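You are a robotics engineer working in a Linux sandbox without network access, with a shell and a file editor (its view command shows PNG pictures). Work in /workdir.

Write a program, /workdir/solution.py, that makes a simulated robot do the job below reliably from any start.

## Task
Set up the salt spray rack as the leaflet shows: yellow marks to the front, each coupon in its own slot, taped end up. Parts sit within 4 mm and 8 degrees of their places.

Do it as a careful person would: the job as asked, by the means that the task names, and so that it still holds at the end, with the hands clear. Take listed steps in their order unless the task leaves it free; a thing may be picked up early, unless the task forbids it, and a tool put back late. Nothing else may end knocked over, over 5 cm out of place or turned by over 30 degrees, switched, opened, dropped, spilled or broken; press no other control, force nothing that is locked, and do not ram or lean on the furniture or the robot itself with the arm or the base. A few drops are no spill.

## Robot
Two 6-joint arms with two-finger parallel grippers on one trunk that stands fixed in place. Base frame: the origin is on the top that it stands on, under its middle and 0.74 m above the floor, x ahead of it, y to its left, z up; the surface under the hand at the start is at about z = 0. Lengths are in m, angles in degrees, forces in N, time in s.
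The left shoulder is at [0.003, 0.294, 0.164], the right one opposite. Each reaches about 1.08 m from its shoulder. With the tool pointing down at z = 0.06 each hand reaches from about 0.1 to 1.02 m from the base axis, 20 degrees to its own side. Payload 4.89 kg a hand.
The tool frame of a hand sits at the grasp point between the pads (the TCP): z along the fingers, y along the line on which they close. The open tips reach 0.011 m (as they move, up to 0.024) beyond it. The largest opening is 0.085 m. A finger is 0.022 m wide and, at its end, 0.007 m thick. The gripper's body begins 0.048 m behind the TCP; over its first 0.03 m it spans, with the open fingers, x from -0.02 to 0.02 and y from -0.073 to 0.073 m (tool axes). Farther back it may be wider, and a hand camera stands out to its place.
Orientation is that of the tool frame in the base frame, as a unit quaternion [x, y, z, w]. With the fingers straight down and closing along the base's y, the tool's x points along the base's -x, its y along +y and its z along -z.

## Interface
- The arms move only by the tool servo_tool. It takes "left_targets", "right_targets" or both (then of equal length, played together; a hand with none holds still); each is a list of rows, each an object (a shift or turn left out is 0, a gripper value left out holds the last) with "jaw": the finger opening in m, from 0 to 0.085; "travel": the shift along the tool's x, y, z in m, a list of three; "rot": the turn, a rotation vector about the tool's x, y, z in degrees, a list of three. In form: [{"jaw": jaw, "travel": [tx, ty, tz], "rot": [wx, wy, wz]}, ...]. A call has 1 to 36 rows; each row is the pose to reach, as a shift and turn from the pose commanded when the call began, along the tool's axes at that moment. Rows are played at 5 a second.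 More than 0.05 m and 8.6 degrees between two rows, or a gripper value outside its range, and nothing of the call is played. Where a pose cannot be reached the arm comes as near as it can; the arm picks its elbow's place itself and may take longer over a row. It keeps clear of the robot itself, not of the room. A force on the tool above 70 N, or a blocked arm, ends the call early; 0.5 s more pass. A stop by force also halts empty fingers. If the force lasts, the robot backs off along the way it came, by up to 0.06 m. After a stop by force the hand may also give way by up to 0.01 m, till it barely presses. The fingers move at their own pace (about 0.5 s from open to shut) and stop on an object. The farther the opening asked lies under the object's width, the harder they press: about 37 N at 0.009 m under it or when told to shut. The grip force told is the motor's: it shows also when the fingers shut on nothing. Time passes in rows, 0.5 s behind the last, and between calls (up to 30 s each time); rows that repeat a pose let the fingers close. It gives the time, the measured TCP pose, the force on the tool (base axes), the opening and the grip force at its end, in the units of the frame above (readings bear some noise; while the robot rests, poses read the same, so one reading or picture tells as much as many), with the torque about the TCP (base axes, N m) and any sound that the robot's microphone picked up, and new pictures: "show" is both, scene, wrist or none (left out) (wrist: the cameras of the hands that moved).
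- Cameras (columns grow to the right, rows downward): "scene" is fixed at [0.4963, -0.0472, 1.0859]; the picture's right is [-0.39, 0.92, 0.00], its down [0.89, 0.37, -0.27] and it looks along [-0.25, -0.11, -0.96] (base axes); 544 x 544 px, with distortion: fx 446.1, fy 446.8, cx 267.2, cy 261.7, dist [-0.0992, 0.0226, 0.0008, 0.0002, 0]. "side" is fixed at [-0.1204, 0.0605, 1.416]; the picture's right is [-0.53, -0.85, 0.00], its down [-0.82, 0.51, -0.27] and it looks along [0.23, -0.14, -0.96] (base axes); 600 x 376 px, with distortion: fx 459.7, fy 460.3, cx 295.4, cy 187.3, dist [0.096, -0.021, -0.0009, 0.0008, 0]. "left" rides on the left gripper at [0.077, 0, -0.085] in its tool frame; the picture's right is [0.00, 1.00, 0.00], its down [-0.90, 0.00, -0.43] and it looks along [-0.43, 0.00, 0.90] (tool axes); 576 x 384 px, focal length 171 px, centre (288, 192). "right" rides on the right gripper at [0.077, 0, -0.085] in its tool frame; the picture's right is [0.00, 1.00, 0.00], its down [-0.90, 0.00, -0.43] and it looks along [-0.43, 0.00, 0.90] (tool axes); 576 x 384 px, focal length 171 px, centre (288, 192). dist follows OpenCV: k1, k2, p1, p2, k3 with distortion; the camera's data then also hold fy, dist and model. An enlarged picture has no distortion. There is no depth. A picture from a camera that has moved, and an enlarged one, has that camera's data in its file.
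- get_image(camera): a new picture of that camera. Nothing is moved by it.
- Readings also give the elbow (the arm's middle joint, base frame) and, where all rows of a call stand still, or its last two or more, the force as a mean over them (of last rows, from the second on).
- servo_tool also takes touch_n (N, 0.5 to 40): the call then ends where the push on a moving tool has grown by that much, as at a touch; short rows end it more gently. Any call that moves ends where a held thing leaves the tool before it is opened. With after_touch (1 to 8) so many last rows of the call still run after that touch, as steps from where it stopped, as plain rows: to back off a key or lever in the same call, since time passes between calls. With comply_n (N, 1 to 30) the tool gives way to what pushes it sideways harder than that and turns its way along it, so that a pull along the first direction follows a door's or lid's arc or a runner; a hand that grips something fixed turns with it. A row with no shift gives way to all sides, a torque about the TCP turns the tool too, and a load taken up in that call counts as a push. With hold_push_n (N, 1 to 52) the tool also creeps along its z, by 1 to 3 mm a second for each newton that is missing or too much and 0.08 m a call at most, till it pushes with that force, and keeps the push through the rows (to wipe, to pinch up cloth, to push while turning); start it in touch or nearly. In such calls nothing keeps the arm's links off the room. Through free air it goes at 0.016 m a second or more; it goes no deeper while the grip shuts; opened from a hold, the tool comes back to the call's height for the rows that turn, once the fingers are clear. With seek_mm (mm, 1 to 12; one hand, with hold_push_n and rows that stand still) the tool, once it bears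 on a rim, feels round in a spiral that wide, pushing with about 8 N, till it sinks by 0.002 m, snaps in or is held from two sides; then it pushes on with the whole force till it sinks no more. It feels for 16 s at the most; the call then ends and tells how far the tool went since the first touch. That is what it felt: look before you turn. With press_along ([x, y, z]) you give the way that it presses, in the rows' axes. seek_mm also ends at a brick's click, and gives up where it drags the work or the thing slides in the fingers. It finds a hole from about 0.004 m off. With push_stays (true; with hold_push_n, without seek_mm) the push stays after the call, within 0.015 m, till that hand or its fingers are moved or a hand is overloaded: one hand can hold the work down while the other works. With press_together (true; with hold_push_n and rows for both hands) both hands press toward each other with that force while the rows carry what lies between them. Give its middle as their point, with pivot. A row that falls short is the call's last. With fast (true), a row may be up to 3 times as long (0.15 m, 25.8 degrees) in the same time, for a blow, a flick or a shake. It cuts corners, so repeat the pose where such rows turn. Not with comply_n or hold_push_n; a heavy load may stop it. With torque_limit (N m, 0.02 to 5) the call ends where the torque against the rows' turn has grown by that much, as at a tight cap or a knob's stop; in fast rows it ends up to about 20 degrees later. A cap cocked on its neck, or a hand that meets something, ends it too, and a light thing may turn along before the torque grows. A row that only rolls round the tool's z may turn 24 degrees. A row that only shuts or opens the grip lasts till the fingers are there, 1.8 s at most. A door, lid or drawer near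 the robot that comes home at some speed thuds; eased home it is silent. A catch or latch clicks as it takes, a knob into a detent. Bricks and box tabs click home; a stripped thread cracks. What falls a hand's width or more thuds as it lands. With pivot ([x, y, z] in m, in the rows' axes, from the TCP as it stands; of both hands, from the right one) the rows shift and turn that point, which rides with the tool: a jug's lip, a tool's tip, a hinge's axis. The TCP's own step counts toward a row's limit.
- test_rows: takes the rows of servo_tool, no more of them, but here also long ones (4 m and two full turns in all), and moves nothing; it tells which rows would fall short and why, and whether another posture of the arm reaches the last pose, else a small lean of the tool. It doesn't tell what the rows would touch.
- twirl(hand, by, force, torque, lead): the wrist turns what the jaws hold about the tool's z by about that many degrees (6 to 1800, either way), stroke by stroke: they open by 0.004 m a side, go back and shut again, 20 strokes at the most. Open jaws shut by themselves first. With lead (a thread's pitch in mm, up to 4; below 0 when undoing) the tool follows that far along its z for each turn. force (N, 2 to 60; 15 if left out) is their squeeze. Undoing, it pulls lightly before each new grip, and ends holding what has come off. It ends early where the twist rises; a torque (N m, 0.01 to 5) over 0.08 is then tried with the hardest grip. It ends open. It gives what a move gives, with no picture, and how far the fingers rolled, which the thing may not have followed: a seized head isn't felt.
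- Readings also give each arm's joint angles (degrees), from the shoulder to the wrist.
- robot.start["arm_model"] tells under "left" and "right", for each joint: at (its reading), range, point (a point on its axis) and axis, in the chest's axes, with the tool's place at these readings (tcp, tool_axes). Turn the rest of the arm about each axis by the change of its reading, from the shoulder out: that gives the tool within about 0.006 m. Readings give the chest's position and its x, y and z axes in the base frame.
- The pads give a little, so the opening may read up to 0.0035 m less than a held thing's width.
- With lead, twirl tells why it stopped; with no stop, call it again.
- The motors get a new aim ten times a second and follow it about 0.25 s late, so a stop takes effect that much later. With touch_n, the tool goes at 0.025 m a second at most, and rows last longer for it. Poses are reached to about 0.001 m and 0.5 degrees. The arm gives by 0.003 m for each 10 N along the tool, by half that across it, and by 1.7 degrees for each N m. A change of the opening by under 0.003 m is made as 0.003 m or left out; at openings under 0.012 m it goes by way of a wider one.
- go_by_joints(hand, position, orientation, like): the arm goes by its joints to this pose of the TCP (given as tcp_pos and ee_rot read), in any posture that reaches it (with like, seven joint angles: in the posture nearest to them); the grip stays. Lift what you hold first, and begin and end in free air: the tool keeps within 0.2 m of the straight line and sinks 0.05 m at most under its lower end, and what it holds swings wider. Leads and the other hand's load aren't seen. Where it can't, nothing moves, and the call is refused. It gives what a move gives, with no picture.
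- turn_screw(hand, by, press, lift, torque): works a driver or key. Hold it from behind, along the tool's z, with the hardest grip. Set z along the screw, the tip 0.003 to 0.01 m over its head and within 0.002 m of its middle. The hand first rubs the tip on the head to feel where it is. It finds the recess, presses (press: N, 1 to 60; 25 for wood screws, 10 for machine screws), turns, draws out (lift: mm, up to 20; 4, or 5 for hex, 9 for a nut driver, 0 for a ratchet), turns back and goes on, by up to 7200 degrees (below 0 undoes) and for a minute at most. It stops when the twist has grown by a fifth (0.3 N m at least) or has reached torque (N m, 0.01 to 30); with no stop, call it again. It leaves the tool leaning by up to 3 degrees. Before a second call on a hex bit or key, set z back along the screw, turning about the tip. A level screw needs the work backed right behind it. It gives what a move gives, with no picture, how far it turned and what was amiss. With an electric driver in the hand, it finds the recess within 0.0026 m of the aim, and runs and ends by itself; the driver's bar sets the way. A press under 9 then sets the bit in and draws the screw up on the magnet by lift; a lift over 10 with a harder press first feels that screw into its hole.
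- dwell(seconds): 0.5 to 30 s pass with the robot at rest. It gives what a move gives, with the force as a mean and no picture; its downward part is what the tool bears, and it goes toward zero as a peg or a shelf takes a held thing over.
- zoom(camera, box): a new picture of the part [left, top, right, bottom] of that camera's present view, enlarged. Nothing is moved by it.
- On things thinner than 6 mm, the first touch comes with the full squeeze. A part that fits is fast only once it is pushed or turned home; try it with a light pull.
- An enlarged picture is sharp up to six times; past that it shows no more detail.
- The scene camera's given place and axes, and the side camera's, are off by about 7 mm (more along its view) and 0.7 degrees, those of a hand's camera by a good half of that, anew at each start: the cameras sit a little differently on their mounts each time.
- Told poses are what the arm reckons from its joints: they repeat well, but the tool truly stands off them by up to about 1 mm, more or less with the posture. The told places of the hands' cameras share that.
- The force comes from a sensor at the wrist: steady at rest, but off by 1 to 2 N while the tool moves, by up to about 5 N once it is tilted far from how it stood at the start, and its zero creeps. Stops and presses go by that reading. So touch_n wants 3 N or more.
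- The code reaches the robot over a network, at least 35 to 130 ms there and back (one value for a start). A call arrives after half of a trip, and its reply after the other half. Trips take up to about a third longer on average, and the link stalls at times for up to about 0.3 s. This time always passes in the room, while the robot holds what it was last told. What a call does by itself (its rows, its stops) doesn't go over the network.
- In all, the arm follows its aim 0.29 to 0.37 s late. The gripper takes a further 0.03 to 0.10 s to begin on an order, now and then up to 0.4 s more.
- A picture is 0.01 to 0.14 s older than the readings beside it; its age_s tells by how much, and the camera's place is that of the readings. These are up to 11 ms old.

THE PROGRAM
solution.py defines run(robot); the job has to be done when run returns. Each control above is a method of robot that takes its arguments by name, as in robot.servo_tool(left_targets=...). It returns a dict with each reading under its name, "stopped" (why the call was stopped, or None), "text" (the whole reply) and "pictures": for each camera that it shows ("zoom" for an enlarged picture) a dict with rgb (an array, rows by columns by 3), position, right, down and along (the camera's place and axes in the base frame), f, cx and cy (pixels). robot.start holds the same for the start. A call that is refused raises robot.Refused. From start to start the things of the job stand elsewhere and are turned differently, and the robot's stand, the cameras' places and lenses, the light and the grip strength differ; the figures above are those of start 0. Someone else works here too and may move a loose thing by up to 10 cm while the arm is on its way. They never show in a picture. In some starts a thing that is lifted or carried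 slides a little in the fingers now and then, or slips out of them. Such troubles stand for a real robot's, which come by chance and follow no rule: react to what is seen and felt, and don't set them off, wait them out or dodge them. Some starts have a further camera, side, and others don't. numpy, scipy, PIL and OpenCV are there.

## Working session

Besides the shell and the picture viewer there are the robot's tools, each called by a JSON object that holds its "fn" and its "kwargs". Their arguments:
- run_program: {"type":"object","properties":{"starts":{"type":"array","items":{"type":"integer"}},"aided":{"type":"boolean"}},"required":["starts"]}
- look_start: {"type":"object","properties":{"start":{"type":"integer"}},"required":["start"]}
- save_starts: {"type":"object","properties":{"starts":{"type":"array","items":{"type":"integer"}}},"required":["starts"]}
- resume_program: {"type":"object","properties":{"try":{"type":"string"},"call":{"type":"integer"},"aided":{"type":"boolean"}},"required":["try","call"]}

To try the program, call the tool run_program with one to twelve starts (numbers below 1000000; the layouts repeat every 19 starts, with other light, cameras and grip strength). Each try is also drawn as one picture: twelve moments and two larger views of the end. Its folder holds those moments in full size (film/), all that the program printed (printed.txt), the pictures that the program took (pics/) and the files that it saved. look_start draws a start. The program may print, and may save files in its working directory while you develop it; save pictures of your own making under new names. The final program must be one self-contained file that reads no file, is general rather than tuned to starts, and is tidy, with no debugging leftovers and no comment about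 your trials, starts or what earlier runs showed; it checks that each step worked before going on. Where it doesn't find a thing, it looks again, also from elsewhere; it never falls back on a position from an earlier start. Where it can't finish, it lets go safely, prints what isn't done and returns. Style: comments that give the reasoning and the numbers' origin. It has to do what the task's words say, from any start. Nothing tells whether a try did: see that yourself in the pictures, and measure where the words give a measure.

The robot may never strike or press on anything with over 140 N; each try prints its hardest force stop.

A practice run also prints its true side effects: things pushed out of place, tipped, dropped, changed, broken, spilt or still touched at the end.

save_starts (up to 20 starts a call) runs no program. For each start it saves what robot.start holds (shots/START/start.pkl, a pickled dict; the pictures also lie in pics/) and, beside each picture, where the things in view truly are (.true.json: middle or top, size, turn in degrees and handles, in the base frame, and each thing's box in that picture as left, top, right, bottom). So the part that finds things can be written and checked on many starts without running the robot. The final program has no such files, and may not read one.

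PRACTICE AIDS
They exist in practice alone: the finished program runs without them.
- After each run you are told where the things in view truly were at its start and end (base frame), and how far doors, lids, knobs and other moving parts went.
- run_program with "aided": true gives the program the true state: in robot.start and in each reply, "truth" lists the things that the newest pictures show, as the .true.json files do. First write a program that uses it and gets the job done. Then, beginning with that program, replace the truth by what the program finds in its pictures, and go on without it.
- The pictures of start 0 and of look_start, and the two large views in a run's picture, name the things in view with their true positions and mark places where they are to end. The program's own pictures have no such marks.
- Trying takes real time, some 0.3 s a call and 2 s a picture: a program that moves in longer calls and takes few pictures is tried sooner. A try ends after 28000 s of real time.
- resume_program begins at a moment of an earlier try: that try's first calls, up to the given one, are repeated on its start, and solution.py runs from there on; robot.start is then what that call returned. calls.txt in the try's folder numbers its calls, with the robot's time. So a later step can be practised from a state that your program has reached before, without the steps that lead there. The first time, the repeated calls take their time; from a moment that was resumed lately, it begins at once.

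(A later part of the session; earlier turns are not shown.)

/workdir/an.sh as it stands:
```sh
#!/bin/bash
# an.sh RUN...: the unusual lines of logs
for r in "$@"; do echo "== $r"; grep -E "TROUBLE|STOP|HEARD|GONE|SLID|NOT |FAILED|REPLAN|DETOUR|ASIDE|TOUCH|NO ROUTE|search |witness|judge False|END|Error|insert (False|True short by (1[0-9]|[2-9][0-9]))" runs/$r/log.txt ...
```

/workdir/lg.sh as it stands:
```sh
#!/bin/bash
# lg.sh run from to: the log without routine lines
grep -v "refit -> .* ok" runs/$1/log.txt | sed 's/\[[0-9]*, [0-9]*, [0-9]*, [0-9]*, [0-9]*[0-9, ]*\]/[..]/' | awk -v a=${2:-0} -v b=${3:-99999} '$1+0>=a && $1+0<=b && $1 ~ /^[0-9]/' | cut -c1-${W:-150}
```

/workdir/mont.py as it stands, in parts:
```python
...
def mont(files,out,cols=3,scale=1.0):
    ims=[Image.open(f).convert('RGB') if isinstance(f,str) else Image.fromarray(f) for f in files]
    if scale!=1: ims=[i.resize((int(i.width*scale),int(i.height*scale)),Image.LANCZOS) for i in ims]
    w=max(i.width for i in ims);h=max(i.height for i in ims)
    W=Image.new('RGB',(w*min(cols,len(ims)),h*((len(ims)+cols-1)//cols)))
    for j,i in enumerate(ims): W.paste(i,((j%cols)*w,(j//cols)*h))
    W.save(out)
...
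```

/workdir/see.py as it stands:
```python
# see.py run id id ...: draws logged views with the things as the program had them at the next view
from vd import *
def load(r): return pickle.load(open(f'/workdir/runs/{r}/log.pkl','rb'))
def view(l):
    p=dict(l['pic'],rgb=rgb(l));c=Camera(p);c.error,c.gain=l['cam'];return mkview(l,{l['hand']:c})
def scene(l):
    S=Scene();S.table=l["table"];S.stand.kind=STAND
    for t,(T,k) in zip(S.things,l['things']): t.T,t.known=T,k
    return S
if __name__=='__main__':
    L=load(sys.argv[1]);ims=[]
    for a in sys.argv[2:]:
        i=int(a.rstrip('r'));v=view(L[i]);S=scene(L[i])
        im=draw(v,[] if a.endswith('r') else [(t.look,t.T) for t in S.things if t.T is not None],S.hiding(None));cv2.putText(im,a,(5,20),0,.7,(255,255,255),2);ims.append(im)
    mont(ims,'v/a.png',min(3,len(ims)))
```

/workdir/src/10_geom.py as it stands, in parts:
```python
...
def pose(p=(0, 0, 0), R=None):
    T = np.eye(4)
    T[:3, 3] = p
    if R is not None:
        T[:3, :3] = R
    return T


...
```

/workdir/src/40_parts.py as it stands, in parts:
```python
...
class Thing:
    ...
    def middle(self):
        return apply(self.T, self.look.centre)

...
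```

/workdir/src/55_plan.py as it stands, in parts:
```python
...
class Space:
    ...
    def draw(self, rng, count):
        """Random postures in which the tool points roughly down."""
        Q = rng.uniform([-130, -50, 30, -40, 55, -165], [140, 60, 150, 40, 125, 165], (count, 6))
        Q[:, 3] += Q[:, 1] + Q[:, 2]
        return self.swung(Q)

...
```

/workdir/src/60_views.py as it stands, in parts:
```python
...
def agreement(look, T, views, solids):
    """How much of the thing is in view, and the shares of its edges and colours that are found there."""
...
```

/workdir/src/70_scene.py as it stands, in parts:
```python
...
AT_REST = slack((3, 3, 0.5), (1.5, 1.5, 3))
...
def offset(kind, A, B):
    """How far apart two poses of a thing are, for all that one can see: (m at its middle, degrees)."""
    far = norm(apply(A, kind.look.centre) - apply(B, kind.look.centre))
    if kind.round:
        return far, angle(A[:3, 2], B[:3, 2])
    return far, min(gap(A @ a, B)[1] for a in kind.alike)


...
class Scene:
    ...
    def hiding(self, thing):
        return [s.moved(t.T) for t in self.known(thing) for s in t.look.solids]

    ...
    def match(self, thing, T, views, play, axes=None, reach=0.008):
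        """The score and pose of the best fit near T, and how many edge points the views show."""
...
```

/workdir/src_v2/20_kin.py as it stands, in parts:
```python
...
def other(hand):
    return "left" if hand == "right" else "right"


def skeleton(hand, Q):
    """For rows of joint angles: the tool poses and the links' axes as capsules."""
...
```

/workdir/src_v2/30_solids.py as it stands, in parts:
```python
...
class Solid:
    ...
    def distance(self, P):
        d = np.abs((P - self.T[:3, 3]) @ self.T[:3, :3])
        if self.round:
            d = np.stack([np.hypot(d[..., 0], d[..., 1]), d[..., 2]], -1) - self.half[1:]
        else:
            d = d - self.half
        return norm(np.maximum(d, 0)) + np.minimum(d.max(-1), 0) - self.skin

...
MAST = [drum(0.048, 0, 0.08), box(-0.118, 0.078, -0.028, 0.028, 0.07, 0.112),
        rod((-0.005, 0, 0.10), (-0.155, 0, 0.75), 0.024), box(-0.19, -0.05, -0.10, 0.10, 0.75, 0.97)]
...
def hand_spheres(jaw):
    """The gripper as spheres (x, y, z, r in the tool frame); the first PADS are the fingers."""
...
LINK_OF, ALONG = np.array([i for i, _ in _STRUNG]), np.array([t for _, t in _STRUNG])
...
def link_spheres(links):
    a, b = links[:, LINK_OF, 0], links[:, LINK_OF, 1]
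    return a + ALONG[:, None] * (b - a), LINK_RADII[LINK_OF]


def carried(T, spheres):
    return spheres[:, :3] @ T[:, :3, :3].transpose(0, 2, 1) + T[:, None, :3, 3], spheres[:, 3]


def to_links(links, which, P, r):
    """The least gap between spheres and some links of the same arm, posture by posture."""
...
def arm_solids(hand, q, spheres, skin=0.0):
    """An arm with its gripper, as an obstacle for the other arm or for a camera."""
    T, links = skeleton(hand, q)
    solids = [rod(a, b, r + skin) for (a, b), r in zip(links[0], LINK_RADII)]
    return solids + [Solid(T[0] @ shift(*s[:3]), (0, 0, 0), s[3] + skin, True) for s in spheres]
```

{"fn": "run_program", "kwargs": {"starts": [9,1,3,4,5,7,10,11,13,15,18], "aided": true}}

```text
start 9: the program ran to its end; ended at 1193 s after 623 calls; force stops 0; side effects: none; picture: runs/018_start9/film.png
truly, at the start (base frame, m): salt rack base middle [0.163, 0.013, 0.017], turned 101.0 degrees; brass test coupon middle [0.249, 0.337, 0.042], turned -80.0 degrees; black test coupon middle [0.168, 0.406, 0.042], turned -80.0 degrees; red test coupon middle [0.263, 0.256, 0.042], turned -80.0 degrees; green test coupon middle [0.196, 0.244, 0.042], turned -80.0 degrees; nickel test coupon middle [0.235, 0.417, 0.042], turned -80.0 degrees; purple test coupon middle [0.182, 0.325, 0.042], turned -80.0 degrees; slotted comb middle [0.382, -0.021, 0.013], turned 7.0 degrees; fog collector middle [0.114, -0.306, 0.038], turned 139.0 degrees; fog funnel middle [0.499, -0.202, 0.036], turned -86.0 degrees; slotted comb middle [0.267, -0.384, 0.013], turned 56.0 degrees; fog collector middle [0.344, -0.142, 0.038], turned -38.0 degrees; fog funnel middle [0.356, -0.242, 0.036], turned 51.0 degrees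; leaflet middle [0.6, 0.15, 0.133], turned -95.0 degrees; funnel rest middle [0.41, -0.26, 0.017], turned -90.0 degrees
truly, at the end (base frame, m): salt rack base middle [0.163, 0.013, 0.017], turned 101.0 degrees; brass test coupon middle [0.191, -0.027, 0.058], turned -79.0 degrees; black test coupon middle [0.162, -0.032, 0.058], turned -79.0 degrees; red test coupon middle [0.132, -0.038, 0.058], turned -79.0 degrees; green test coupon middle [0.175, 0.06, 0.058], turned -79.0 degrees; nickel test coupon middle [0.145, 0.054, 0.058], turned -79.0 degrees; purple test coupon middle [0.116, 0.049, 0.058], turned -79.0 degrees; slotted comb middle [0.172, -0.03, 0.031], turned 101.0 degrees; fog collector middle [0.14, 0.135, 0.056], turned 14.0 degrees; fog funnel middle [0.14, 0.136, 0.103], turned -26.0 degrees; slotted comb middle [0.156, 0.056, 0.031], turned 101.0 degrees; fog collector middle [0.187, -0.11, 0.056], turned -13.0 degrees; fog funnel middle [0.187, -0.109, 0.103], turned 96.0 degrees
Trouble: the right arm fell short.
Trouble: the left arm fell short.
Trouble: the left arm fell short.
The rack is set up.

start 1: the program ran to its end; ended at 974 s after 534 calls; force stops 0; side effects: none; picture: runs/018_start1/film.png
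truly, at the start (base frame, m): salt rack base middle [0.21, 0.181, 0.017], turned 165.0 degrees; brass test coupon middle [0.36, 0.491, 0.042], turned -92.0 degrees; black test coupon middle [0.295, 0.576, 0.042], turned -92.0 degrees; red test coupon middle [0.356, 0.409, 0.042], turned -92.0 degrees; green test coupon middle [0.288, 0.412, 0.042], turned -92.0 degrees; nickel test coupon middle [0.363, 0.573, 0.042], turned -92.0 degrees; purple test coupon middle [0.292, 0.494, 0.042], turned -92.0 degrees; slotted comb middle [0.448, -0.018, 0.013], turned -99.0 degrees; fog collector middle [0.594, -0.08, 0.038], turned 175.0 degrees; fog funnel middle [0.287, 0.005, 0.036], turned 89.0 degrees; slotted comb middle [0.164, -0.036, 0.013], turned 50.0 degrees; fog collector middle [0.127, -0.172, 0.038], turned 166.0 degrees; fog funnel middle [0.195, -0.283, 0.036], turned 76.0 degrees; coupon stand middle [0.326, 0.492, 0.01], turned -92.0 degrees; funnel rest middle [0.41, -0.16, 0.017], turned -90.0 degrees; leaflet middle [0.566, 0.255, 0.133], turned -95.0 degrees
truly, at the end (base frame, m): salt rack base middle [0.21, 0.181, 0.017], turned 165.0 degrees; brass test coupon middle [0.258, 0.189, 0.058], turned 165.0 degrees; black test coupon middle [0.251, 0.16, 0.058], turned 165.0 degrees; red test coupon middle [0.242, 0.131, 0.058], turned 165.0 degrees; green test coupon middle [0.173, 0.212, 0.058], turned -15.0 degrees; nickel test coupon middle [0.166, 0.182, 0.058], turned 165.0 degrees; purple test coupon middle [0.158, 0.153, 0.058], turned 165.0 degrees; slotted comb middle [0.253, 0.17, 0.031], turned 165.0 degrees; fog collector middle [0.088, 0.213, 0.056], turned -125.0 degrees; fog funnel middle [0.331, 0.149, 0.103], turned 90.0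 degrees; slotted comb middle [0.168, 0.193, 0.031], turned 165.0 degrees; fog collector middle [0.331, 0.149, 0.056], turned -135.0 degrees; fog funnel middle [0.088, 0.213, 0.103], turned 106.0 degrees
The rack is set up.

start 3: the program ran to its end; ended at 827 s after 490 calls; force stops 0; side effects: none; picture: runs/018_start3/film.png
truly, at the start (base frame, m): salt rack base middle [0.282, 0.061, 0.017], turned -86.0 degrees; brass test coupon middle [0.304, 0.381, 0.042], turned -93.0 degrees; black test coupon middle [0.241, 0.467, 0.042], turned -93.0 degrees; red test coupon middle [0.3, 0.3, 0.042], turned -93.0 degrees; green test coupon middle [0.232, 0.303, 0.042], turned -93.0 degrees; nickel test coupon middle [0.309, 0.463, 0.042], turned -93.0 degrees; purple test coupon middle [0.236, 0.385, 0.042], turned -93.0 degrees; slotted comb middle [0.422, -0.117, 0.013], turned -2.0 degrees; fog collector middle [0.247, -0.185, 0.038], turned -85.0 degrees; fog funnel middle [0.184, -0.26, 0.036], turned 3.0 degrees; slotted comb middle [0.4, -0.425, 0.013], turned 68.0 degrees; fog collector middle [0.298, -0.148, 0.038], turned 175.0 degrees; fog funnel middle [0.427, 0.094, 0.036], turned 2.0 degrees; leaflet middle [0.595, 0.068, 0.133], turned -90.0 degrees; coupon stand middle [0.27, 0.383, 0.01], turned -93.0 degrees; funnel rest middle [0.41, -0.26, 0.017], turned -90.0 degrees
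truly, at the end (base frame, m): salt rack base middle [0.282, 0.061, 0.017], turned -86.0 degrees; brass test coupon middle [0.259, 0.105, 0.058], turned -86.0 degrees; black test coupon middle [0.289, 0.106, 0.058], turned 94.0 degrees; red test coupon middle [0.319, 0.108, 0.058], turned -86.0 degrees; green test coupon middle [0.265, 0.016, 0.058], turned -86.0 degrees; nickel test coupon middle [0.295, 0.018, 0.058], turned 94.0 degrees; purple test coupon middle [0.325, 0.02, 0.058], turned -86.0 degrees; slotted comb middle [0.284, 0.017, 0.031], turned -86.0 degrees; fog collector middle [0.274, 0.186, 0.056], turned -50.0 degrees; fog funnel middle [0.291, -0.064, 0.103], turned 18.0 degrees; slotted comb middle [0.279, 0.105, 0.031], turned -86.0 degrees; fog collector middle [0.29, -0.064, 0.056], turned 179.0 degrees; fog funnel middle [0.273, 0.186, 0.103], turned 17.0 degrees
The rack is set up.

start 4: the program ran to its end; ended at 748 s after 453 calls; force stops 0; side effects: none; picture: runs/018_start4/film.png
truly, at the start (base frame, m): salt rack base middle [0.285, 0.154, 0.017], turned -89.0 degrees; brass test coupon middle [0.363, 0.48, 0.042], turned -112.0 degrees; black test coupon middle [0.331, 0.581, 0.042], turned -112.0 degrees; red test coupon middle [0.332, 0.404, 0.042], turned -112.0 degrees; green test coupon middle [0.269, 0.429, 0.042], turned -112.0 degrees; nickel test coupon middle [0.394, 0.556, 0.042], turned -112.0 degrees; purple test coupon middle [0.3, 0.505, 0.042], turned -112.0 degrees; slotted comb middle [0.461, -0.336, 0.013], turned -108.0 degrees; fog collector middle [0.301, -0.043, 0.038], turned 164.0 degrees; fog funnel middle [0.033, -0.165, 0.036], turned 105.0 degrees; slotted comb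 middle [0.17, -0.124, 0.013], turned -147.0 degrees; fog collector middle [0.138, 0.093, 0.038], turned 13.0 degrees; fog funnel middle [0.449, -0.012, 0.036], turned 121.0 degrees; leaflet middle [0.618, 0.111, 0.133], turned -92.0 degrees; funnel rest middle [0.41, -0.16, 0.017], turned -90.0 degrees; coupon stand middle [0.331, 0.492, 0.01], turned -112.0 degrees
truly, at the end (base frame, m): salt rack base middle [0.285, 0.154, 0.017], turned -89.0 degrees; brass test coupon middle [0.264, 0.198, 0.058], turned -89.0 degrees; black test coupon middle [0.294, 0.199, 0.058], turned 91.0 degrees; red test coupon middle [0.324, 0.199, 0.058], turned -89.0 degrees; green test coupon middle [0.265, 0.11, 0.058], turned -89.0 degrees; nickel test coupon middle [0.295, 0.111, 0.058], turned -89.0 degrees; purple test coupon middle [0.325, 0.111, 0.058], turned 91.0 degrees; slotted comb middle [0.284, 0.198, 0.031], turned -89.0 degrees; fog collector middle [0.286, 0.029, 0.056], turned -180.0 degrees; fog funnel middle [0.283, 0.279, 0.103], turned 30.0 degrees; slotted comb middle [0.285, 0.11, 0.031], turned -89.0 degrees; fog collector middle [0.283, 0.279, 0.056], turned -1.0 degrees; fog funnel middle [0.286, 0.029, 0.103], turned 136.0 degrees; coupon stand middle [0.331, 0.492, 0.01], turned -112.0 degrees
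The rack is set up.

start 5: the program ran to its end; ended at 1045 s after 560 calls; force stops 0; side effects: none; picture: runs/018_start5/film.png
truly, at the start (base frame, m): salt rack base middle [0.264, 0.008, 0.017], turned -90.0 degrees; brass test coupon middle [0.285, 0.329, 0.042], turned -106.0 degrees; black test coupon middle [0.242, 0.427, 0.042], turned -106.0 degrees; red test coupon middle [0.263, 0.25, 0.042], turned -106.0 degrees; green test coupon middle [0.197, 0.269, 0.042], turned -106.0 degrees; nickel test coupon middle [0.307, 0.408, 0.042], turned -106.0 degrees; purple test coupon middle [0.22, 0.348, 0.042], turned -106.0 degrees; slotted comb middle [0.135, -0.028, 0.013], turned -12.0 degrees; fog collector middle [0.414, -0.485, 0.038], turned -130.0 degrees; fog funnel middle [0.428, 0.084, 0.036], turned -141.0 degrees; slotted comb middle [0.298, -0.349, 0.013], turned -95.0 degrees; fog collector middle [0.208, -0.516, 0.038], turned 129.0 degrees; fog funnel middle [0.395, -0.057, 0.036], turned 33.0 degrees; leaflet middle [0.594, 0.074, 0.133], turned -89.0 degrees; funnel rest middle [0.41, -0.31, 0.017], turned -90.0 degrees
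truly, at the end (base frame, m): salt rack base middle [0.264, 0.008, 0.017], turned -90.0 degrees; brass test coupon middle [0.245, 0.051, 0.058], turned -90.0 degrees; black test coupon middle [0.275, 0.051, 0.058], turned -90.0 degrees; red test coupon middle [0.305, 0.051, 0.058], turned -90.0 degrees; green test coupon middle [0.245, -0.037, 0.058], turned -90.0 degrees; nickel test coupon middle [0.275, -0.036, 0.058], turned -90.0 degrees; purple test coupon middle [0.305, -0.037, 0.058], turned -90.0 degrees; slotted comb middle [0.265, 0.051, 0.031], turned -90.0 degrees; fog collector middle [0.264, -0.118, 0.056], turned -71.0 degrees; fog funnel middle [0.264, 0.133, 0.103], turned -126.0 degrees; slotted comb middle [0.264, -0.037, 0.031], turned -90.0 degrees; fog collector middle [0.264, 0.133, 0.056], turned 53.0 degrees; fog funnel middle [0.263, -0.117, 0.103], turned 18.0 degrees; leaflet middle [0.594, 0.074, 0.133], turned -89.0 degrees; coupon stand middle [0.252, 0.339, 0.01], turned -106.0 degrees
Trouble: the right arm fell short.
The rack is set up.

start 7: the program ran to its end; ended at 967 s after 515 calls; force stops 0; side effects: none; picture: runs/018_start7/film.png
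truly, at the start (base frame, m): salt rack base middle [0.277, -0.037, 0.017], turned -179.0 degrees; brass test coupon middle [0.345, 0.202, 0.042], turned -52.0 degrees; black test coupon middle [0.241, 0.225, 0.042], turned -52.0 degrees; red test coupon middle [0.395, 0.137, 0.042], turned -52.0 degrees; green test coupon middle [0.341, 0.095, 0.042], turned -52.0 degrees; nickel test coupon middle [0.295, 0.267, 0.042], turned -52.0 degrees; purple test coupon middle [0.291, 0.16, 0.042], turned -52.0 degrees; slotted comb middle [0.299, -0.197, 0.013], turned -120.0 degrees; fog collector middle [0.288, -0.446, 0.038], turned 49.0 degrees; fog funnel middle [0.304, -0.549, 0.036], turned 22.0 degrees; slotted comb middle [0.048, -0.169, 0.013], turned 177.0 degrees; fog collector middle [0.315, -0.32, 0.038], turned -87.0 degrees; fog funnel middle [0.22, -0.313, 0.036], turned 50.0 degrees; leaflet middle [0.597, -0.091, 0.133], turned -98.0 degrees; funnel rest middle [0.41, -0.36, 0.017], turned -90.0 degrees; coupon stand middle [0.318, 0.181, 0.01], turned -52.0 degrees
truly, at the end (base frame, m): salt rack base middle [0.277, -0.037, 0.017], turned -179.0 degrees; brass test coupon middle [0.32, -0.016, 0.058], turned -179.0 degrees; black test coupon middle [0.321, -0.046, 0.058], turned -179.0 degrees; red test coupon middle [0.323, -0.076, 0.058], turned 1.0 degrees; green test coupon middle [0.235, -0.018, 0.058], turned 1.0 degrees; nickel test coupon middle [0.235, -0.048, 0.058], turned -179.0 degrees; purple test coupon middle [0.235, -0.078, 0.058], turned -179.0 degrees; slotted comb middle [0.321, -0.035, 0.031], turned -179.0 degrees; fog collector middle [0.153, -0.039, 0.056], turned 49.0 degrees; fog funnel middle [0.153, -0.039, 0.103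], turned 157.0 degrees; slotted comb middle [0.234, -0.037, 0.031], turned -179.0 degrees; fog collector middle [0.402, -0.034, 0.056], turned -71.0 degrees; fog funnel middle [0.403, -0.034, 0.103], turned 80.0 degrees
The rack is set up.

start 10: the program ran to its end; ended at 849 s after 473 calls; force stops 0; side effects: none; picture: runs/018_start10/film.png
truly, at the start (base frame, m): salt rack base middle [0.266, 0.042, 0.017], turned -92.0 degrees; brass test coupon middle [0.394, 0.381, 0.042], turned -121.0 degrees; black test coupon middle [0.378, 0.486, 0.042], turned -121.0 degrees; red test coupon middle [0.351, 0.311, 0.042], turned -121.0 degrees; green test coupon middle [0.293, 0.346, 0.042], turned -121.0 degrees; nickel test coupon middle [0.436, 0.451, 0.042], turned -121.0 degrees; purple test coupon middle [0.335, 0.416, 0.042], turned -121.0 degrees; slotted comb middle [0.232, -0.183, 0.013], turned -109.0 degrees; fog collector middle [0.479, -0.247, 0.038], turned -167.0 degrees; fog funnel middle [0.408, -0.056, 0.036], turned 119.0 degrees; slotted comb middle [0.187, -0.338, 0.013], turned -109.0 degrees; fog collector middle [0.297, -0.27, 0.038], turned -142.0 degrees; fog funnel middle [0.399, -0.16, 0.036], turned -65.0 degrees; leaflet middle [0.596, 0.032, 0.133], turned -81.0 degrees; funnel rest middle [0.411, -0.248, 0.017], turned -82.0 degrees; coupon stand middle [0.364, 0.399, 0.01], turned -121.0 degrees
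truly, at the end (base frame, m): salt rack base middle [0.266, 0.042, 0.017], turned -92.0 degrees; brass test coupon middle [0.248, 0.087, 0.058], turned -92.0 degrees; black test coupon middle [0.278, 0.085, 0.058], turned 88.0 degrees; red test coupon middle [0.308, 0.084, 0.058], turned -92.0 degrees; green test coupon middle [0.245, -0.001, 0.058], turned -92.0 degrees; nickel test coupon middle [0.275, -0.002, 0.058], turned -92.0 degrees; purple test coupon middle [0.305, -0.004, 0.058], turned 88.0 degrees; slotted comb middle [0.264, -0.002, 0.031], turned -92.0 degrees; fog collector middle [0.262, -0.082, 0.056], turned -138.0 degrees; fog funnel middle [0.262, -0.082, 0.103], turned 133.0 degrees; slotted comb middle [0.267, 0.086, 0.031], turned -92.0 degrees; fog collector middle [0.27, 0.167, 0.056], turned -84.0 degrees; fog funnel middle [0.27, 0.167, 0.103], turned -36.0 degrees; coupon stand middle [0.364, 0.399, 0.01], turned -121.0 degrees
The rack is set up.

start 11: the program ran to its end; ended at 1054 s after 671 calls; force stops 0; side effects: none; picture: runs/018_start11/film.png
truly, at the start (base frame, m): salt rack base middle [0.267, -0.067, 0.017], turned -91.0 degrees; brass test coupon middle [0.392, 0.273, 0.042], turned -75.0 degrees; black test coupon middle [0.304, 0.334, 0.042], turned -75.0 degrees; red test coupon middle [0.413, 0.194, 0.042], turned -75.0 degrees; green test coupon middle [0.348, 0.176, 0.042], turned -75.0 degrees; nickel test coupon middle [0.37, 0.352, 0.042], turned -75.0 degrees; purple test coupon middle [0.326, 0.255, 0.042], turned -75.0 degrees; slotted comb middle [0.067, -0.177, 0.013], turned 174.0 degrees; fog collector middle [0.425, -0.232, 0.038], turned 124.0 degrees; fog funnel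 middle [0.422, 0.016, 0.036], turned 100.0 degrees; slotted comb middle [0.329, -0.547, 0.013], turned 112.0 degrees; fog collector middle [0.208, -0.442, 0.038], turned 92.0 degrees; fog funnel middle [0.554, -0.33, 0.036], turned 170.0 degrees; leaflet middle [0.591, -0.01, 0.133], turned -93.0 degrees; funnel rest middle [0.41, -0.36, 0.017], turned -90.0 degrees; coupon stand middle [0.359, 0.264, 0.01], turned -75.0 degrees
truly, at the end (base frame, m): salt rack base middle [0.267, -0.067, 0.017], turned -91.0 degrees; brass test coupon middle [0.248, -0.023, 0.058], turned -91.0 degrees; black test coupon middle [0.278, -0.023, 0.058], turned -91.0 degrees; red test coupon middle [0.308, -0.023, 0.058], turned -91.0 degrees; green test coupon middle [0.248, -0.11, 0.058], turned -90.0 degrees; nickel test coupon middle [0.278, -0.111, 0.058], turned -90.0 degrees; purple test coupon middle [0.308, -0.111, 0.058], turned -90.0 degrees; slotted comb middle [0.267, -0.111, 0.031], turned -90.0 degrees; fog collector middle [0.266, -0.192, 0.056], turned 108.0 degrees; fog funnel middle [0.269, 0.057, 0.103], turned 100.0 degrees; slotted comb middle [0.267, -0.023, 0.031], turned -91.0 degrees; fog collector middle [0.269, 0.057, 0.056], turned -19.0 degrees; fog funnel middle [0.267, -0.192, 0.103], turned -174.0 degrees; coupon stand middle [0.359, 0.264, 0.01], turned -75.0 degrees
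Trouble: the brass does not go in.
The rack is set up.

start 13: the program ran to its end; ended at 944 s after 521 calls; force stops 0; side effects: none; picture: runs/018_start13/film.png
truly, at the start (base frame, m): salt rack base middle [0.193, 0.06, 0.017], turned -88.0 degrees; brass test coupon middle [0.359, 0.449, 0.042], turned -111.0 degrees; black test coupon middle [0.325, 0.55, 0.042], turned -111.0 degrees; red test coupon middle [0.329, 0.373, 0.042], turned -111.0 degrees; green test coupon middle [0.266, 0.397, 0.042], turned -111.0 degrees; nickel test coupon middle [0.388, 0.526, 0.042], turned -111.0 degrees; purple test coupon middle [0.295, 0.474, 0.042], turned -111.0 degrees; slotted comb middle [0.361, 0.247, 0.013], turned -40.0 degrees; fog collector middle [0.204, -0.33, 0.038], turned -42.0 degrees; fog funnel middle [0.34, -0.01, 0.036], turned -175.0 degrees; slotted comb middle [0.135, -0.187, 0.013], turned -2.0 degrees; fog collector middle [0.303, -0.178, 0.038], turned 106.0 degrees; fog funnel middle [0.489, -0.184, 0.036], turned -78.0 degrees; leaflet middle [0.585, 0.195, 0.133], turned -101.0 degrees; funnel rest middle [0.41, -0.16, 0.017], turned -90.0 degrees; coupon stand middle [0.327, 0.461, 0.01], turned -111.0 degrees
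truly, at the end (base frame, m): salt rack base middle [0.193, 0.06, 0.017], turned -88.0 degrees; brass test coupon middle [0.172, 0.104, 0.058], turned -88.0 degrees; black test coupon middle [0.202, 0.105, 0.058], turned 92.0 degrees; red test coupon middle [0.232, 0.105, 0.058], turned -88.0 degrees; green test coupon middle [0.175, 0.016, 0.058], turned -88.0 degrees; nickel test coupon middle [0.205, 0.016, 0.058], turned 92.0 degrees; purple test coupon middle [0.235, 0.017, 0.058], turned -88.0 degrees; slotted comb middle [0.191, 0.104, 0.031], turned -88.0 degrees; fog collector middle [0.189, 0.186, 0.056], turned -11.0 degrees; fog funnel middle [0.197, -0.065, 0.103], turned 167.0 degrees; slotted comb middle [0.195, 0.016, 0.031], turned -88.0 degrees; fog collector middle [0.197, -0.065, 0.056], turned 108.0 degrees; fog funnel middle [0.189, 0.187, 0.103], turned 53.0 degrees
Trouble: the funnel has slipped out.
The rack is set up.

start 15: the program ran to its end; ended at 862 s after 472 calls; force stops 0; side effects: none; picture: runs/018_start15/film.png
truly, at the start (base frame, m): salt rack base middle [0.133, 0.004, 0.017], turned -93.0 degrees; brass test coupon middle [0.336, 0.356, 0.042], turned -84.0 degrees; black test coupon middle [0.26, 0.431, 0.042], turned -84.0 degrees; red test coupon middle [0.344, 0.275, 0.042], turned -84.0 degrees; green test coupon middle [0.277, 0.268, 0.042], turned -84.0 degrees; nickel test coupon middle [0.328, 0.438, 0.042], turned -84.0 degrees; purple test coupon middle [0.268, 0.349, 0.042], turned -84.0 degrees; slotted comb middle [0.398, -0.046, 0.013], turned -69.0 degrees; fog collector middle [0.188, -0.485, 0.038], turned 33.0 degrees; fog funnel middle [0.304, -0.186, 0.036],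 turned 155.0 degrees; slotted comb middle [0.218, -0.332, 0.013], turned 110.0 degrees; fog collector middle [0.58, -0.268, 0.038], turned 95.0 degrees; fog funnel middle [0.448, -0.163, 0.036], turned 167.0 degrees; leaflet middle [0.612, -0.02, 0.133], turned -88.0 degrees; funnel rest middle [0.41, -0.31, 0.017], turned -90.0 degrees; coupon stand middle [0.302, 0.353, 0.01], turned -84.0 degrees
truly, at the end (base frame, m): salt rack base middle [0.133, 0.004, 0.017], turned -93.0 degrees; brass test coupon middle [0.117, 0.049, 0.058], turned -93.0 degrees; black test coupon middle [0.147, 0.047, 0.058], turned -93.0 degrees; red test coupon middle [0.177, 0.045, 0.058], turned -93.0 degrees; green test coupon middle [0.111, -0.039, 0.058], turned -93.0 degrees; nickel test coupon middle [0.141, -0.041, 0.058], turned -93.0 degrees; purple test coupon middle [0.171, -0.043, 0.058], turned -93.0 degrees; slotted comb middle [0.131, -0.041, 0.031], turned -93.0 degrees; fog collector middle [0.127, -0.122, 0.056], turned -31.0 degrees; fog funnel middle [0.127, -0.122, 0.103], turned -175.0 degrees; slotted comb middle [0.136, 0.047, 0.031], turned -93.0 degrees; fog collector middle [0.141, 0.129, 0.056], turned 150.0 degrees; fog funnel middle [0.141, 0.128, 0.103], turned -149.0 degrees
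The rack is set up.

start 18: the program ran to its end; ended at 904 s after 512 calls; force stops 0; side effects: none; picture: runs/018_start18/film.png
truly, at the start (base frame, m): salt rack base middle [0.311, 0.083, 0.017], turned -91.0 degrees; brass test coupon middle [0.333, 0.449, 0.042], turned -65.0 degrees; black test coupon middle [0.236, 0.495, 0.042], turned -65.0 degrees; red test coupon middle [0.368, 0.375, 0.042], turned -65.0 degrees; green test coupon middle [0.306, 0.346, 0.042], turned -65.0 degrees; nickel test coupon middle [0.298, 0.524, 0.042], turned -65.0 degrees; purple test coupon middle [0.271, 0.421, 0.042], turned -65.0 degrees; slotted comb middle [0.131, 0.065, 0.013], turned 59.0 degrees; fog collector middle [0.256, -0.357, 0.038], turned 111.0 degrees; fog funnel middle [0.548, -0.259, 0.036], turned 30.0 degrees; slotted comb middle [0.174, -0.147, 0.013], turned -125.0 degrees; fog collector middle [0.324, -0.317, 0.038], turned 65.0 degrees; fog funnel middle [0.47, -0.083, 0.036], turned 173.0 degrees; funnel rest middle [0.41, -0.21, 0.017], turned -90.0 degrees; leaflet middle [0.58, 0.202, 0.133], turned -104.0 degrees; coupon stand middle [0.302, 0.435, 0.01], turned -65.0 degrees
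truly, at the end (base frame, m): salt rack base middle [0.311, 0.083, 0.017], turned -91.0 degrees; brass test coupon middle [0.292, 0.128, 0.058], turned -91.0 degrees; black test coupon middle [0.322, 0.127, 0.058], turned 89.0 degrees; red test coupon middle [0.352, 0.127, 0.058], turned -91.0 degrees; green test coupon middle [0.29, 0.039, 0.058], turned -91.0 degrees; nickel test coupon middle [0.32, 0.038, 0.058], turned -91.0 degrees; purple test coupon middle [0.35, 0.038, 0.058], turned -91.0 degrees; slotted comb middle [0.31, 0.039, 0.031], turned -91.0 degrees; fog collector middle [0.313, 0.209, 0.056], turned 144.0 degrees; fog funnel middle [0.314, 0.209, 0.103], turned 84.0 degrees; slotted comb middle [0.312, 0.128, 0.031], turned -91.0 degrees; fog collector middle [0.309, -0.042, 0.056], turned 109.0 degrees; fog funnel middle [0.309, -0.042, 0.103], turned -172.0 degrees; funnel rest middle [0.41, -0.21, 0.017], turned -90.0 degrees
Trouble: the comb is not between the fingers.
The rack is set up.
```

```bash
cd /workdir; cp -r src src_v3; cp solution.py v/sol_018.py; ./an.sh 018_start{9,1,3,4,5,7,10,11,13,15,18} | grep -v "NO ROUTE\|END"; for r in runs/018*; do grep -c "NO ROUTE" $r/log.txt; done | xargs
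```

```text
== 018_start9
 154.7 TROUBLE the right arm fell short
 791.3 TROUBLE the left arm fell short
 807.6 TROUBLE the left arm fell short
== 018_start1
 636.1 GONE ['leaflet'] [93]
 636.1 pick -> REPLAN 
 636.1 search leaflet call 345
 735.1 search -> True [545, 257, 130] tilt 0 yaw -95 ERR [-20.7 2. -2.6] true tilt 0 yaw -95 [5s]
== 018_start3
== 018_start4
== 018_start5
 141.3 TROUBLE the right arm fell short
 568.8 held 0.82 [69] SLID [-0.2 0.1 7.1] [-0.1 -0.6 0.1] [-0.3 0.1 -0.8] true tilt 19 yaw -90
 923.4 GONE ['funnel'] [134]
 937.4 search funnel call 502
 969.4 search -> True [395, -57, 36] tilt 0 yaw 0 ERR [-0.1 -0. 0.1] true tilt 0 yaw 33 [4s]
== 018_start7
 343.1 held 0.81 [51] SLID [ 0.4 -0.3 5.7] [ 0.1 0.1 -0. ] [-0.7 -0.9 -2.2] true tilt 20 yaw 1
 556.1 refit -> comb FAILED 0.11 [86] [233, -37, 31] tilt 0 yaw -179 ERR [-0.6 -0.1 0.1] true tilt 0 yaw -179 
 760.6 GONE ['rest'] [119]
 760.6 pick -> REPLAN 
 760.6 search rest call 418
 773.5 GONE ['base'] [121, 122, 123]
 891.5 search -> True [410, -360, 17] tilt 0 yaw -90 ERR [-0.3 0.1 0. ] true tilt 0 yaw -90 [8s]
== 018_start10
 254.7 held 0.73 [33] SLID [-0.1 -0.7 13. ] [ 0.1 0.1 -0.2] [ 0.3 -0.2 -0.2] true tilt 0 yaw -109
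 349.6 held 0.75 [49] SLID [ 0. -0.2 14.2] [ 0.4 0.9 -0. ] [ 0.6 -0.6 0.2] true tilt 1 yaw -121
 516.3 held 0.58 [74] SLID [-1. -0.1 5.8] [ 0.1 -0.2 -0.2] [ 0.2 -0.1 -0.2] true tilt 19 yaw 88
== 018_start11
 389.5 held 0.62 [59] SLID [ 2.2 -0. 5.5] [0. 2.8 0.3] [-0.7 0.4 0.7] true tilt 17 yaw -90
 480.1 held 0.67 [75] SLID [ 0.1 -0.1 3.8] [-0. -0.1 -0.1] [-1.2 1. 0.2] true tilt 20 yaw -91
 571.9 insert True short by 28.9 call 324
 583.7 post_witness -> True [0.1, 0.03, 0.23] 
 588.4 held 0.61 [98, 99] SLID [-2.6 1. 3.7] [-0.2 1.2 0.2] [-4.4 -0.2 -2. ] true tilt 20 yaw -91
 594.8 insert True short by 26.0 call 344
 607.0 insert True short by 26.4 call 356
 619.0 insert True short by 26.6 call 368
 619.0 held 0.64 [108, 109] SLID [ 3.1 -0.9 -3.7] [ 0.4 -1.3 0. ] [0.2 0.1 1. ] true tilt 21 yaw -90
 624.4 held 0.57 [110, 111] SLID [-3. 0.7 3.6] [-0.6 1.1 -0.4] [-3.8 -0.3 -1.9] true tilt 19 yaw -91
 631.2 insert True short by 26.9 call 380
 643.2 insert True short by 26.5 call 392
 643.2 held 0.67 [116, 117] SLID [ 2.3 -0.7 -3. ] [ 0.1 -1.5 0.1] [-0.7 0.9 1. ] true tilt 22 yaw -91
 648.5 held 0.62 [118, 119] SLID [-3. 1.1 3.5] [0. 0.9 0.2] [-4.3 -0.5 -1.3] true tilt 20 yaw -91
 655.9 insert True short by 26.4 call 404
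 667.8 insert True short by 25.9 call 416
 667.8 held 0.69 [124, 125] SLID [ 3.1 -1. -3.5] [-0.1 -1.3 0. ] [-0.8 0.6 0.9] true tilt 21 yaw -91
 672.8 held 0.63 [126, 127] SLID [-3.1 1. 3.4] [ 0. 0.8 -0.1] [-4.1 -0.4 -2.4] true tilt 20 yaw -91
 680.1 insert True short by 26.1 call 428
 680.1 held 0.68 [128, 129] SLID [ 2.9 -1. -3.5] [-0.1 -1.2 0.1] [-0.7 0.9 0. ] true tilt 21 yaw -91
 685.6 held 0.61 [130, 131] SLID [-3. 0.9 3.3] [-0. 0.8 -0.2] [-4.2 -0.6 -1.7] true tilt 20 yaw -90
 690.6 insert True short by 26.6 call 439
 692.4 TROUBLE the brass does not go in
 692.4 held 0.66 [134] SLID [ 2.2 -1. -2.4] [ 0.2 -0.8 -0.1] [-1. 0.5 -0.1] true tilt 21 yaw -91
 692.4 put brass ASIDE call 443
 713.3 GONE ['base'] [136]
 747.0 search base call 474
 764.3 GONE ['comb'] [142, 143, 144]
 777.2 GONE ['comb'] [145, 146, 147]
 777.2 search -> True [267, -67, 17] tilt 0 yaw -91 ERR [0.3 0.3 0. ] true tilt 0 yaw -91 [3s]
 914.7 insert True short by 19.7 call 578
 920.5 post_witness -> True [0.39, -0.09, 0.17] 
== 018_start13
 756.0 held 0.69 [112] SLID [ 0.1 -0.1 -4.5] [ 0.1 0. -0. ] [-1.4 0.5 -1.3] true tilt 0 yaw 167
 801.3 STOP stopped in row 5 (right hand): the held thing left the tool; the commanded pose is now the measured one call 449
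 802.7 TROUBLE the funnel has slipped out
 807.1 search funnel call 452
 832.4 search -> True [494, -147, 18] tilt 69 yaw 116 ERR [0. 0.2 0.7] true tilt 68 yaw -73 [3s]
== 018_start15
 414.1 held 0.85 [60] SLID [-1.2 0.2 8.3] [-0.1 -1.8 -0. ] [-0.1 -0.1 -0.7] true tilt 18 yaw -93
== 018_start18
 244.5 refit -> comb FAILED 0.23 [31, 32] [174, -148, 12] tilt 0 yaw -125 ERR [-84.7 -0.7 -0.7] true tilt 0 yaw -127 
 244.5 TROUBLE the comb is not between the fingers
 249.8 search comb call 99
 296.1 search -> True [259, -148, 13] tilt 0 yaw -127 ERR [-0.2 -0.6 0.4] true tilt 0 yaw -127 [6s]
 573.0 held 0.70 [83] SLID [-1.6 0.1 4.3] [ 0.3 -1.6 0. ] [ 0.7 -0.4 -1.8] true tilt 18 yaw 89
2 0 2 4 0 1 2 0 8 1 11
```

```bash
cd /workdir; for r in 018_start9 018_start5; do awk '/DETAIL/{c=14} c>0{print; c--} /recover/{c=0}' runs/$r/log.txt | cut -c1-330 | head -42; done
```

```text
 154.7   DETAIL time_s: 154.7 | left_tcp_pos: [0.6069, 0.4282, 0.5571] | left_ee_rot: [0.756, 0.654, 0.002, 0.002] | left_contact_force: [-0.8, -0.3, -0.5] | left_torque: [0.03, -0.12, 0.0] | left_gripper_width: 0.0853 | left_grasp_force: 0.1 | left_joint angles: [-15.1, 14.5, 0.0, 40.8, 55.6, 90.0, -113.4] | left_elbow: [0.1649
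 from {'left': array([ -15.1,   14.5,   40.8,   55.6,   89.9, -113.4]), 'right': array([ 79.8,  25.4,  71.9, 120.4,  70.3, 133.6])} 
 now [ 79.8  25.2  70.  118.3  70.3 133.6] 
 [[ 79.8  25.   66.1 114.1  70.3 133.6  50.   50.   17.5 354.9]
 [ 79.8  25.3  59.2 107.6  70.3 133.6  50.   50.   21.9 398.7]
 [ 79.8  25.6  55.4 104.2  70.3 133.6  50.   50.   25.  420.7]]
 154.7  recover call 64
 791.3   DETAIL time_s: 791.3 | left_tcp_pos: [0.1892, 0.4093, 0.064] | left_ee_rot: [0.918, 0.079, -0.387, 0.034] | left_contact_force: [-1.6, -1.0, 0.8] | left_torque: [0.12, -0.22, -0.12] | left_gripper_width: 0.0604 | left_grasp_force: 0.0 | left_joint angles: [-30.1, -10.5, 0.0, 146.0, 91.6, 104.3, 165.5] | left_elbow: [-0.
 from {'left': array([-26.5,  -8.2, 134.1,  81.4, 102.2, 168.4]), 'right': array([  44.9,  -20. ,   70. ,   49.9,   89.9, -117.9])} 
 now [-30.1 -10.5 146.   91.6 104.3 165.5] 
 [[-26.7  -8.4 134.9  82.  102.3 168.3  24.8  50.   25.   92.4]
 [-26.9  -8.6 135.7  82.6 102.4 168.2  22.2  50.   25.   88.9]
 [-27.1  -8.8 136.5  83.3 102.5 168.   19.9  50.   25.   85.5]
 [-27.3  -9.  137.3  83.9 102.7 167.8  18.4  50.   25.   82.1]
 [-27.5  -9.1 138.1  84.5 102.8 167.7  17.8  50.   25.   78.7]
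 [-27.7  -9.3 138.9  85.2 102.9 167.5  17.9  50.   25.   75.2]
 [-28.   -9.4 139.6  85.8 103.  167.4  17.9  50.   25.   71.8]
 [-28.2  -9.6 140.4  86.5 103.2 167.2  17.5  50.   25.   68.4]
 [-28.4  -9.7 141.2  87.2 103.3 167.   13.6  50.   25.   65. ]
 [-28.7  -9.8 142.   87.8 103.5 166.8  10.1  50.   25.   61.5]
 [-28.9 -10.  142.7  88.5 103.6 166.6   6.9  50.   25.   58.1]
 807.6   DETAIL time_s: 807.6 | left_tcp_pos: [0.1889, 0.41, 0.0638] | left_ee_rot: [0.916, 0.08, -0.393, 0.033] | left_contact_force: [-1.0, -0.8, 0.1] | left_torque: [0.09, -0.09, -0.11] | left_gripper_width: 0.0604 | left_grasp_force: 0.0 | left_joint angles: [-30.0, -9.8, 0.0, 145.8, 91.4, 104.5, 165.9] | left_elbow: [0.0008
 from {'left': array([-27.1,  -7.2, 133.7,  81. , 101.9, 168.1]), 'right': array([  44.9,  -20. ,   70. ,   49.9,   89.9, -117.9])} 
 now [-30.   -9.8 145.8  91.4 104.5 165.9] 
 [[-27.3  -7.4 134.5  81.6 102.  168.   25.   50.   25.   91.6]
 [-27.5  -7.6 135.3  82.3 102.1 167.9  22.3  50.   25.   88.2]
 [-27.7  -7.8 136.1  82.9 102.2 167.7  20.   50.   25.   84.8]
 [-27.8  -8.  136.9  83.5 102.4 167.6  18.3  50.   25.   81.4]
 [-28.   -8.1 137.7  84.2 102.5 167.5  17.6  50.   25.   78. ]
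 [-28.2  -8.3 138.5  84.8 102.7 167.4  17.8  50.   25.   74.6]
 [-28.4  -8.5 139.3  85.5 102.8 167.2  17.6  50.   25.   71.3]
 [-28.6  -8.6 140.   86.2 103.  167.1  17.4  50.   25.   67.9]
 [-28.8  -8.8 140.8  86.9 103.2 167.   13.3  50.   25.   64.5]
 [-29.   -8.9 141.6  87.6 103.3 166.8   9.7  50.   25.   61.1]
 [-29.2  -9.  142.4  88.3 103.5 166.7   6.3  50.   25.   57.7]
 141.3   DETAIL time_s: 141.3 | left_tcp_pos: [0.6083, 0.4284, 0.5575] | left_ee_rot: [0.915, -0.403, 0.003, 0.0] | left_contact_force: [-0.2, 0.1, 0.5] | left_torque: [-0.03, -0.04, 0.0] | left_gripper_width: 0.0852 | left_grasp_force: 0.1 | left_joint angles: [-15.1, 14.9, 0.0, 40.2, 55.3, 89.8, 117.2] | left_elbow: [0.167, 0.
 from {'left': array([-15.1,  14.9,  40.2,  55.3,  89.8, 117.2]), 'right': array([ 97.1,  29.5,  58.6,  65.5, 101.9, 144. ])} 
 now [ 84.   27.1  64.7 116.2  88.9 147.4] 
 [[ 95.2  29.2  59.5  72.7 100.1 144.5  50.   50.   25.  274. ]
 [ 93.4  28.8  60.3  79.9  98.3 145.1  50.   50.   25.  276.3]
 [ 91.5  28.5  61.2  87.2  96.5 145.6  50.   50.   25.  280.5]
 [ 89.5  28.1  62.1  95.   94.6 146.2  50.   50.   25.  289.1]
 [ 87.5  27.7  63.  102.8  92.6 146.8  50.   50.   25.  300.4]
 [ 85.5  27.4  64.  110.6  90.7 147.4  50.   50.   21.7 315.8]
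 [ 83.5  27.   64.9 118.5  88.7 148.   50.   50.   13.4 334.8]
 [ 81.5  26.6  65.8 126.3  86.8 148.5  50.   50.    1.4 357.1]
 [ 81.   26.5  66.  128.1  86.3 148.7  50.   50.   -1.5 362.7]
 [ 81.   26.5  66.  128.1  86.3 148.7  50.   50.   -1.5 362.7]
 [ 81.   26.5  66.  128.1  86.3 148.7  50.   50.   -1.5 362.7]]
```

```bash
cd /workdir; awk '/791.3   DETAIL/{c=34} c>0{if(c<22)print; c--} /recover/{c=0}' runs/018_start9/log.txt | cut -c1-200; W=200 ./lg.sh 018_start9 745 860 | grep -v DETAIL | head -20; export OMP_NUM_THREADS=1; python3 - <<'EOF'
from vd import *
np.set_printoptions(precision=3,suppress=True,linewidth=200)
def why(hand,q,nb,jaw=.085):
    T,links=skeleton(hand,np.array(q,float));H,hr=carried(T,hand_spheres(jaw));L,lr=link_spheres(links)
    P=np.vstack([H[0],L[0]]);r=np.r_[hr,lr];names=['hand%d'%i for i in range(len(hr))]+['link%d@%.2f'%x for x in zip(LINK_OF,ALONG)]
    out=[]
    for n,s in [('mast%d'%i,s) for i,s in enumerate(MAST)]+[('other%d'%i,s) for i,s in enumerate(arm_solids(other(hand),np.array(nb,float),[]))]:
        d=s.distance(P)-r;out.append((round(d.min()*1e3),n,names[d.argmin()],P[d.argmin()].round(3).tolist()))
    for i in (0,1,2,4):
        for sel,nm in ((slice(0,len(hr)),'hand'),(np.r_[np.zeros(len(hr),bool),LINK_OF>=5],'wrist')):
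            if i==4 and nm=='wrist': continue
            out.append((round(to_links(links,(i,),P[None,sel],r[sel])[0]*1e3),'self%d'%i,nm))
    print(T[0,:3,3],sorted(out)[:4])
why('right',[79.8,25.2,70,118.3,70.3,133.6],[-15.1,14.5,40.8,55.6,89.9,-113.4])
why('right',[84,27.1,64.7,116.2,88.9,147.4],[-15.1,14.5,40.8,55.6,89.9,117])
why('left',[-30.1,-10.5,146,91.6,104.3,165.5],[44.9,-20,70,49.9,89.9,-117.9],.06)
EOF
```

```text
 [-28.9 -10.  142.7  88.5 103.6 166.6   6.9  50.   25.   58.1]
 [-29.2 -10.1 143.5  89.2 103.8 166.5   4.6  50.   21.5  54.7]
 [-29.4 -10.2 144.3  90.  103.9 166.3   3.7  50.   18.   51.3]
 [-29.7 -10.2 145.1  90.7 104.1 166.1   4.5  50.   14.5  47.8]
 [-29.9 -10.3 145.9  91.4 104.3 165.9   3.5  50.   11.   44.4]
 [-30.2 -10.4 146.6  92.2 104.4 165.7   3.   50.    7.7  41. ]
 [-30.5 -10.4 147.4  93.  104.6 165.4   3.6  50.    4.5  37.5]
 [-30.8 -10.4 148.2  93.8 104.8 165.2   3.7  50.    1.4  34.1]
 [-30.9 -10.4 148.4  94.  104.9 165.2   3.4  50.    0.7  33.3]]
 791.3  recover call 375
 746.6   held 0.65 [92]  [0. 0. 0.] [ 0. -0.  0.]  [-0.4  0.1 -1. ] true tilt 20 yaw -79
 751.7   held 0.61 [94]  [-0.2  0.2 -0.1] [-0.2  0.   0. ]  [-0.8 -0.5 -1.2] true tilt 20 yaw -79
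 760.3   insert True short by 5.0 call 359
 763.4   judge True [ 0.1 -0.4  0.1] 0.2
 763.4  put -> filled 
 763.4  pick black left cost 9.6 g58 w50 lean 45/25  call 362
 791.3   TROUBLE the left arm fell short
 791.3  recover call 375
 796.3  pick black left cost 11.0 g58 w50 lean 46/25  call 377
 807.6   TROUBLE the left arm fell short
 807.6  recover call 385
 812.6  pick black left cost 9.7 g36 w50 lean 47/25  call 387
 831.1   held 0.63 [103]  [ 0.  0. -0.] [-0.  0. -0.]  [-1.3 -0.   0.1] true tilt 0 yaw -80
 831.1  put black  call 403
[-0.019  0.359  0.343] [(43, 'other2', 'hand55', [0.04, 0.291, 0.418]), (50, 'self0', 'hand'), (50, 'self0', 'wrist'), (50, 'self1', 'hand')]
[0.003 0.367 0.351] [(48, 'other2', 'hand46', [0.058, 0.364, 0.427]), (50, 'self0', 'hand'), (50, 'self0', 'wrist'), (50, 'self1', 'hand')]
[0.19  0.409 0.064] [(36, 'self0', 'hand'), (50, 'self0', 'wrist'), (50, 'self1', 'hand'), (50, 'self1', 'wrist')]
```

```bash
cd /workdir; export OMP_NUM_THREADS=1; python3 - <<'EOF'
from see import *
np.set_printoptions(precision=2,suppress=True,linewidth=200)
T,links=skeleton('left',np.array([-30.1,-10.5,146,91.6,104.3,165.5]));H,hr=carried(T,hand_spheres(.06))
d=[to_links(links,(0,),H[:,i:i+1],hr[i:i+1])[0] for i in range(len(hr))];print([(i,round(d[i]*1e3),H[0,i].round(3)) for i in np.argsort(d)[:3]])
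ims=[]
for r,k,ids in (('018_start1',0,[93]),('018_start7',3,[119]),('018_start7',1,[121,122,123]),('018_start11',1,[136])):
    L=load(r);S=scene(L[ids[-1]]);V=[view(L[i]) for i in ids];t=S.things[k];t.known=True
    s,T,n=S.match(t,t.T,V,AT_REST,pose(t.middle()));print(r,t.name,round(s,2),n,np.round(offset(t.kind,T,t.T),3),np.round(agreement(t.look,t.T,V,S.hiding(t)),2))
    ims+=[draw(v,[(t.look,t.T)],S.hiding(t)) for v in V]
mont(ims,'v/a.png',3)
EOF
```

```text
[(np.int64(0), 36, array([0.17, 0.44, 0.06])), (np.int64(3), 41, array([0.17, 0.44, 0.06])), (np.int64(1), 42, array([0.17, 0.44, 0.05]))]
018_start1 leaflet 0.0 61.2 [0.01 0.12] [59.8   0.31  0.  ]
018_start7 rest 0.1 75.0 [0.   0.19] [75.    0.33  0.29]
018_start7 base 0.1 106.80000000000001 [0.   0.13] [106.8    0.34   0.27]
018_start11 base 0.36 101.60000000000001 [0.01 0.23] [114.6    0.36   0.63]
```

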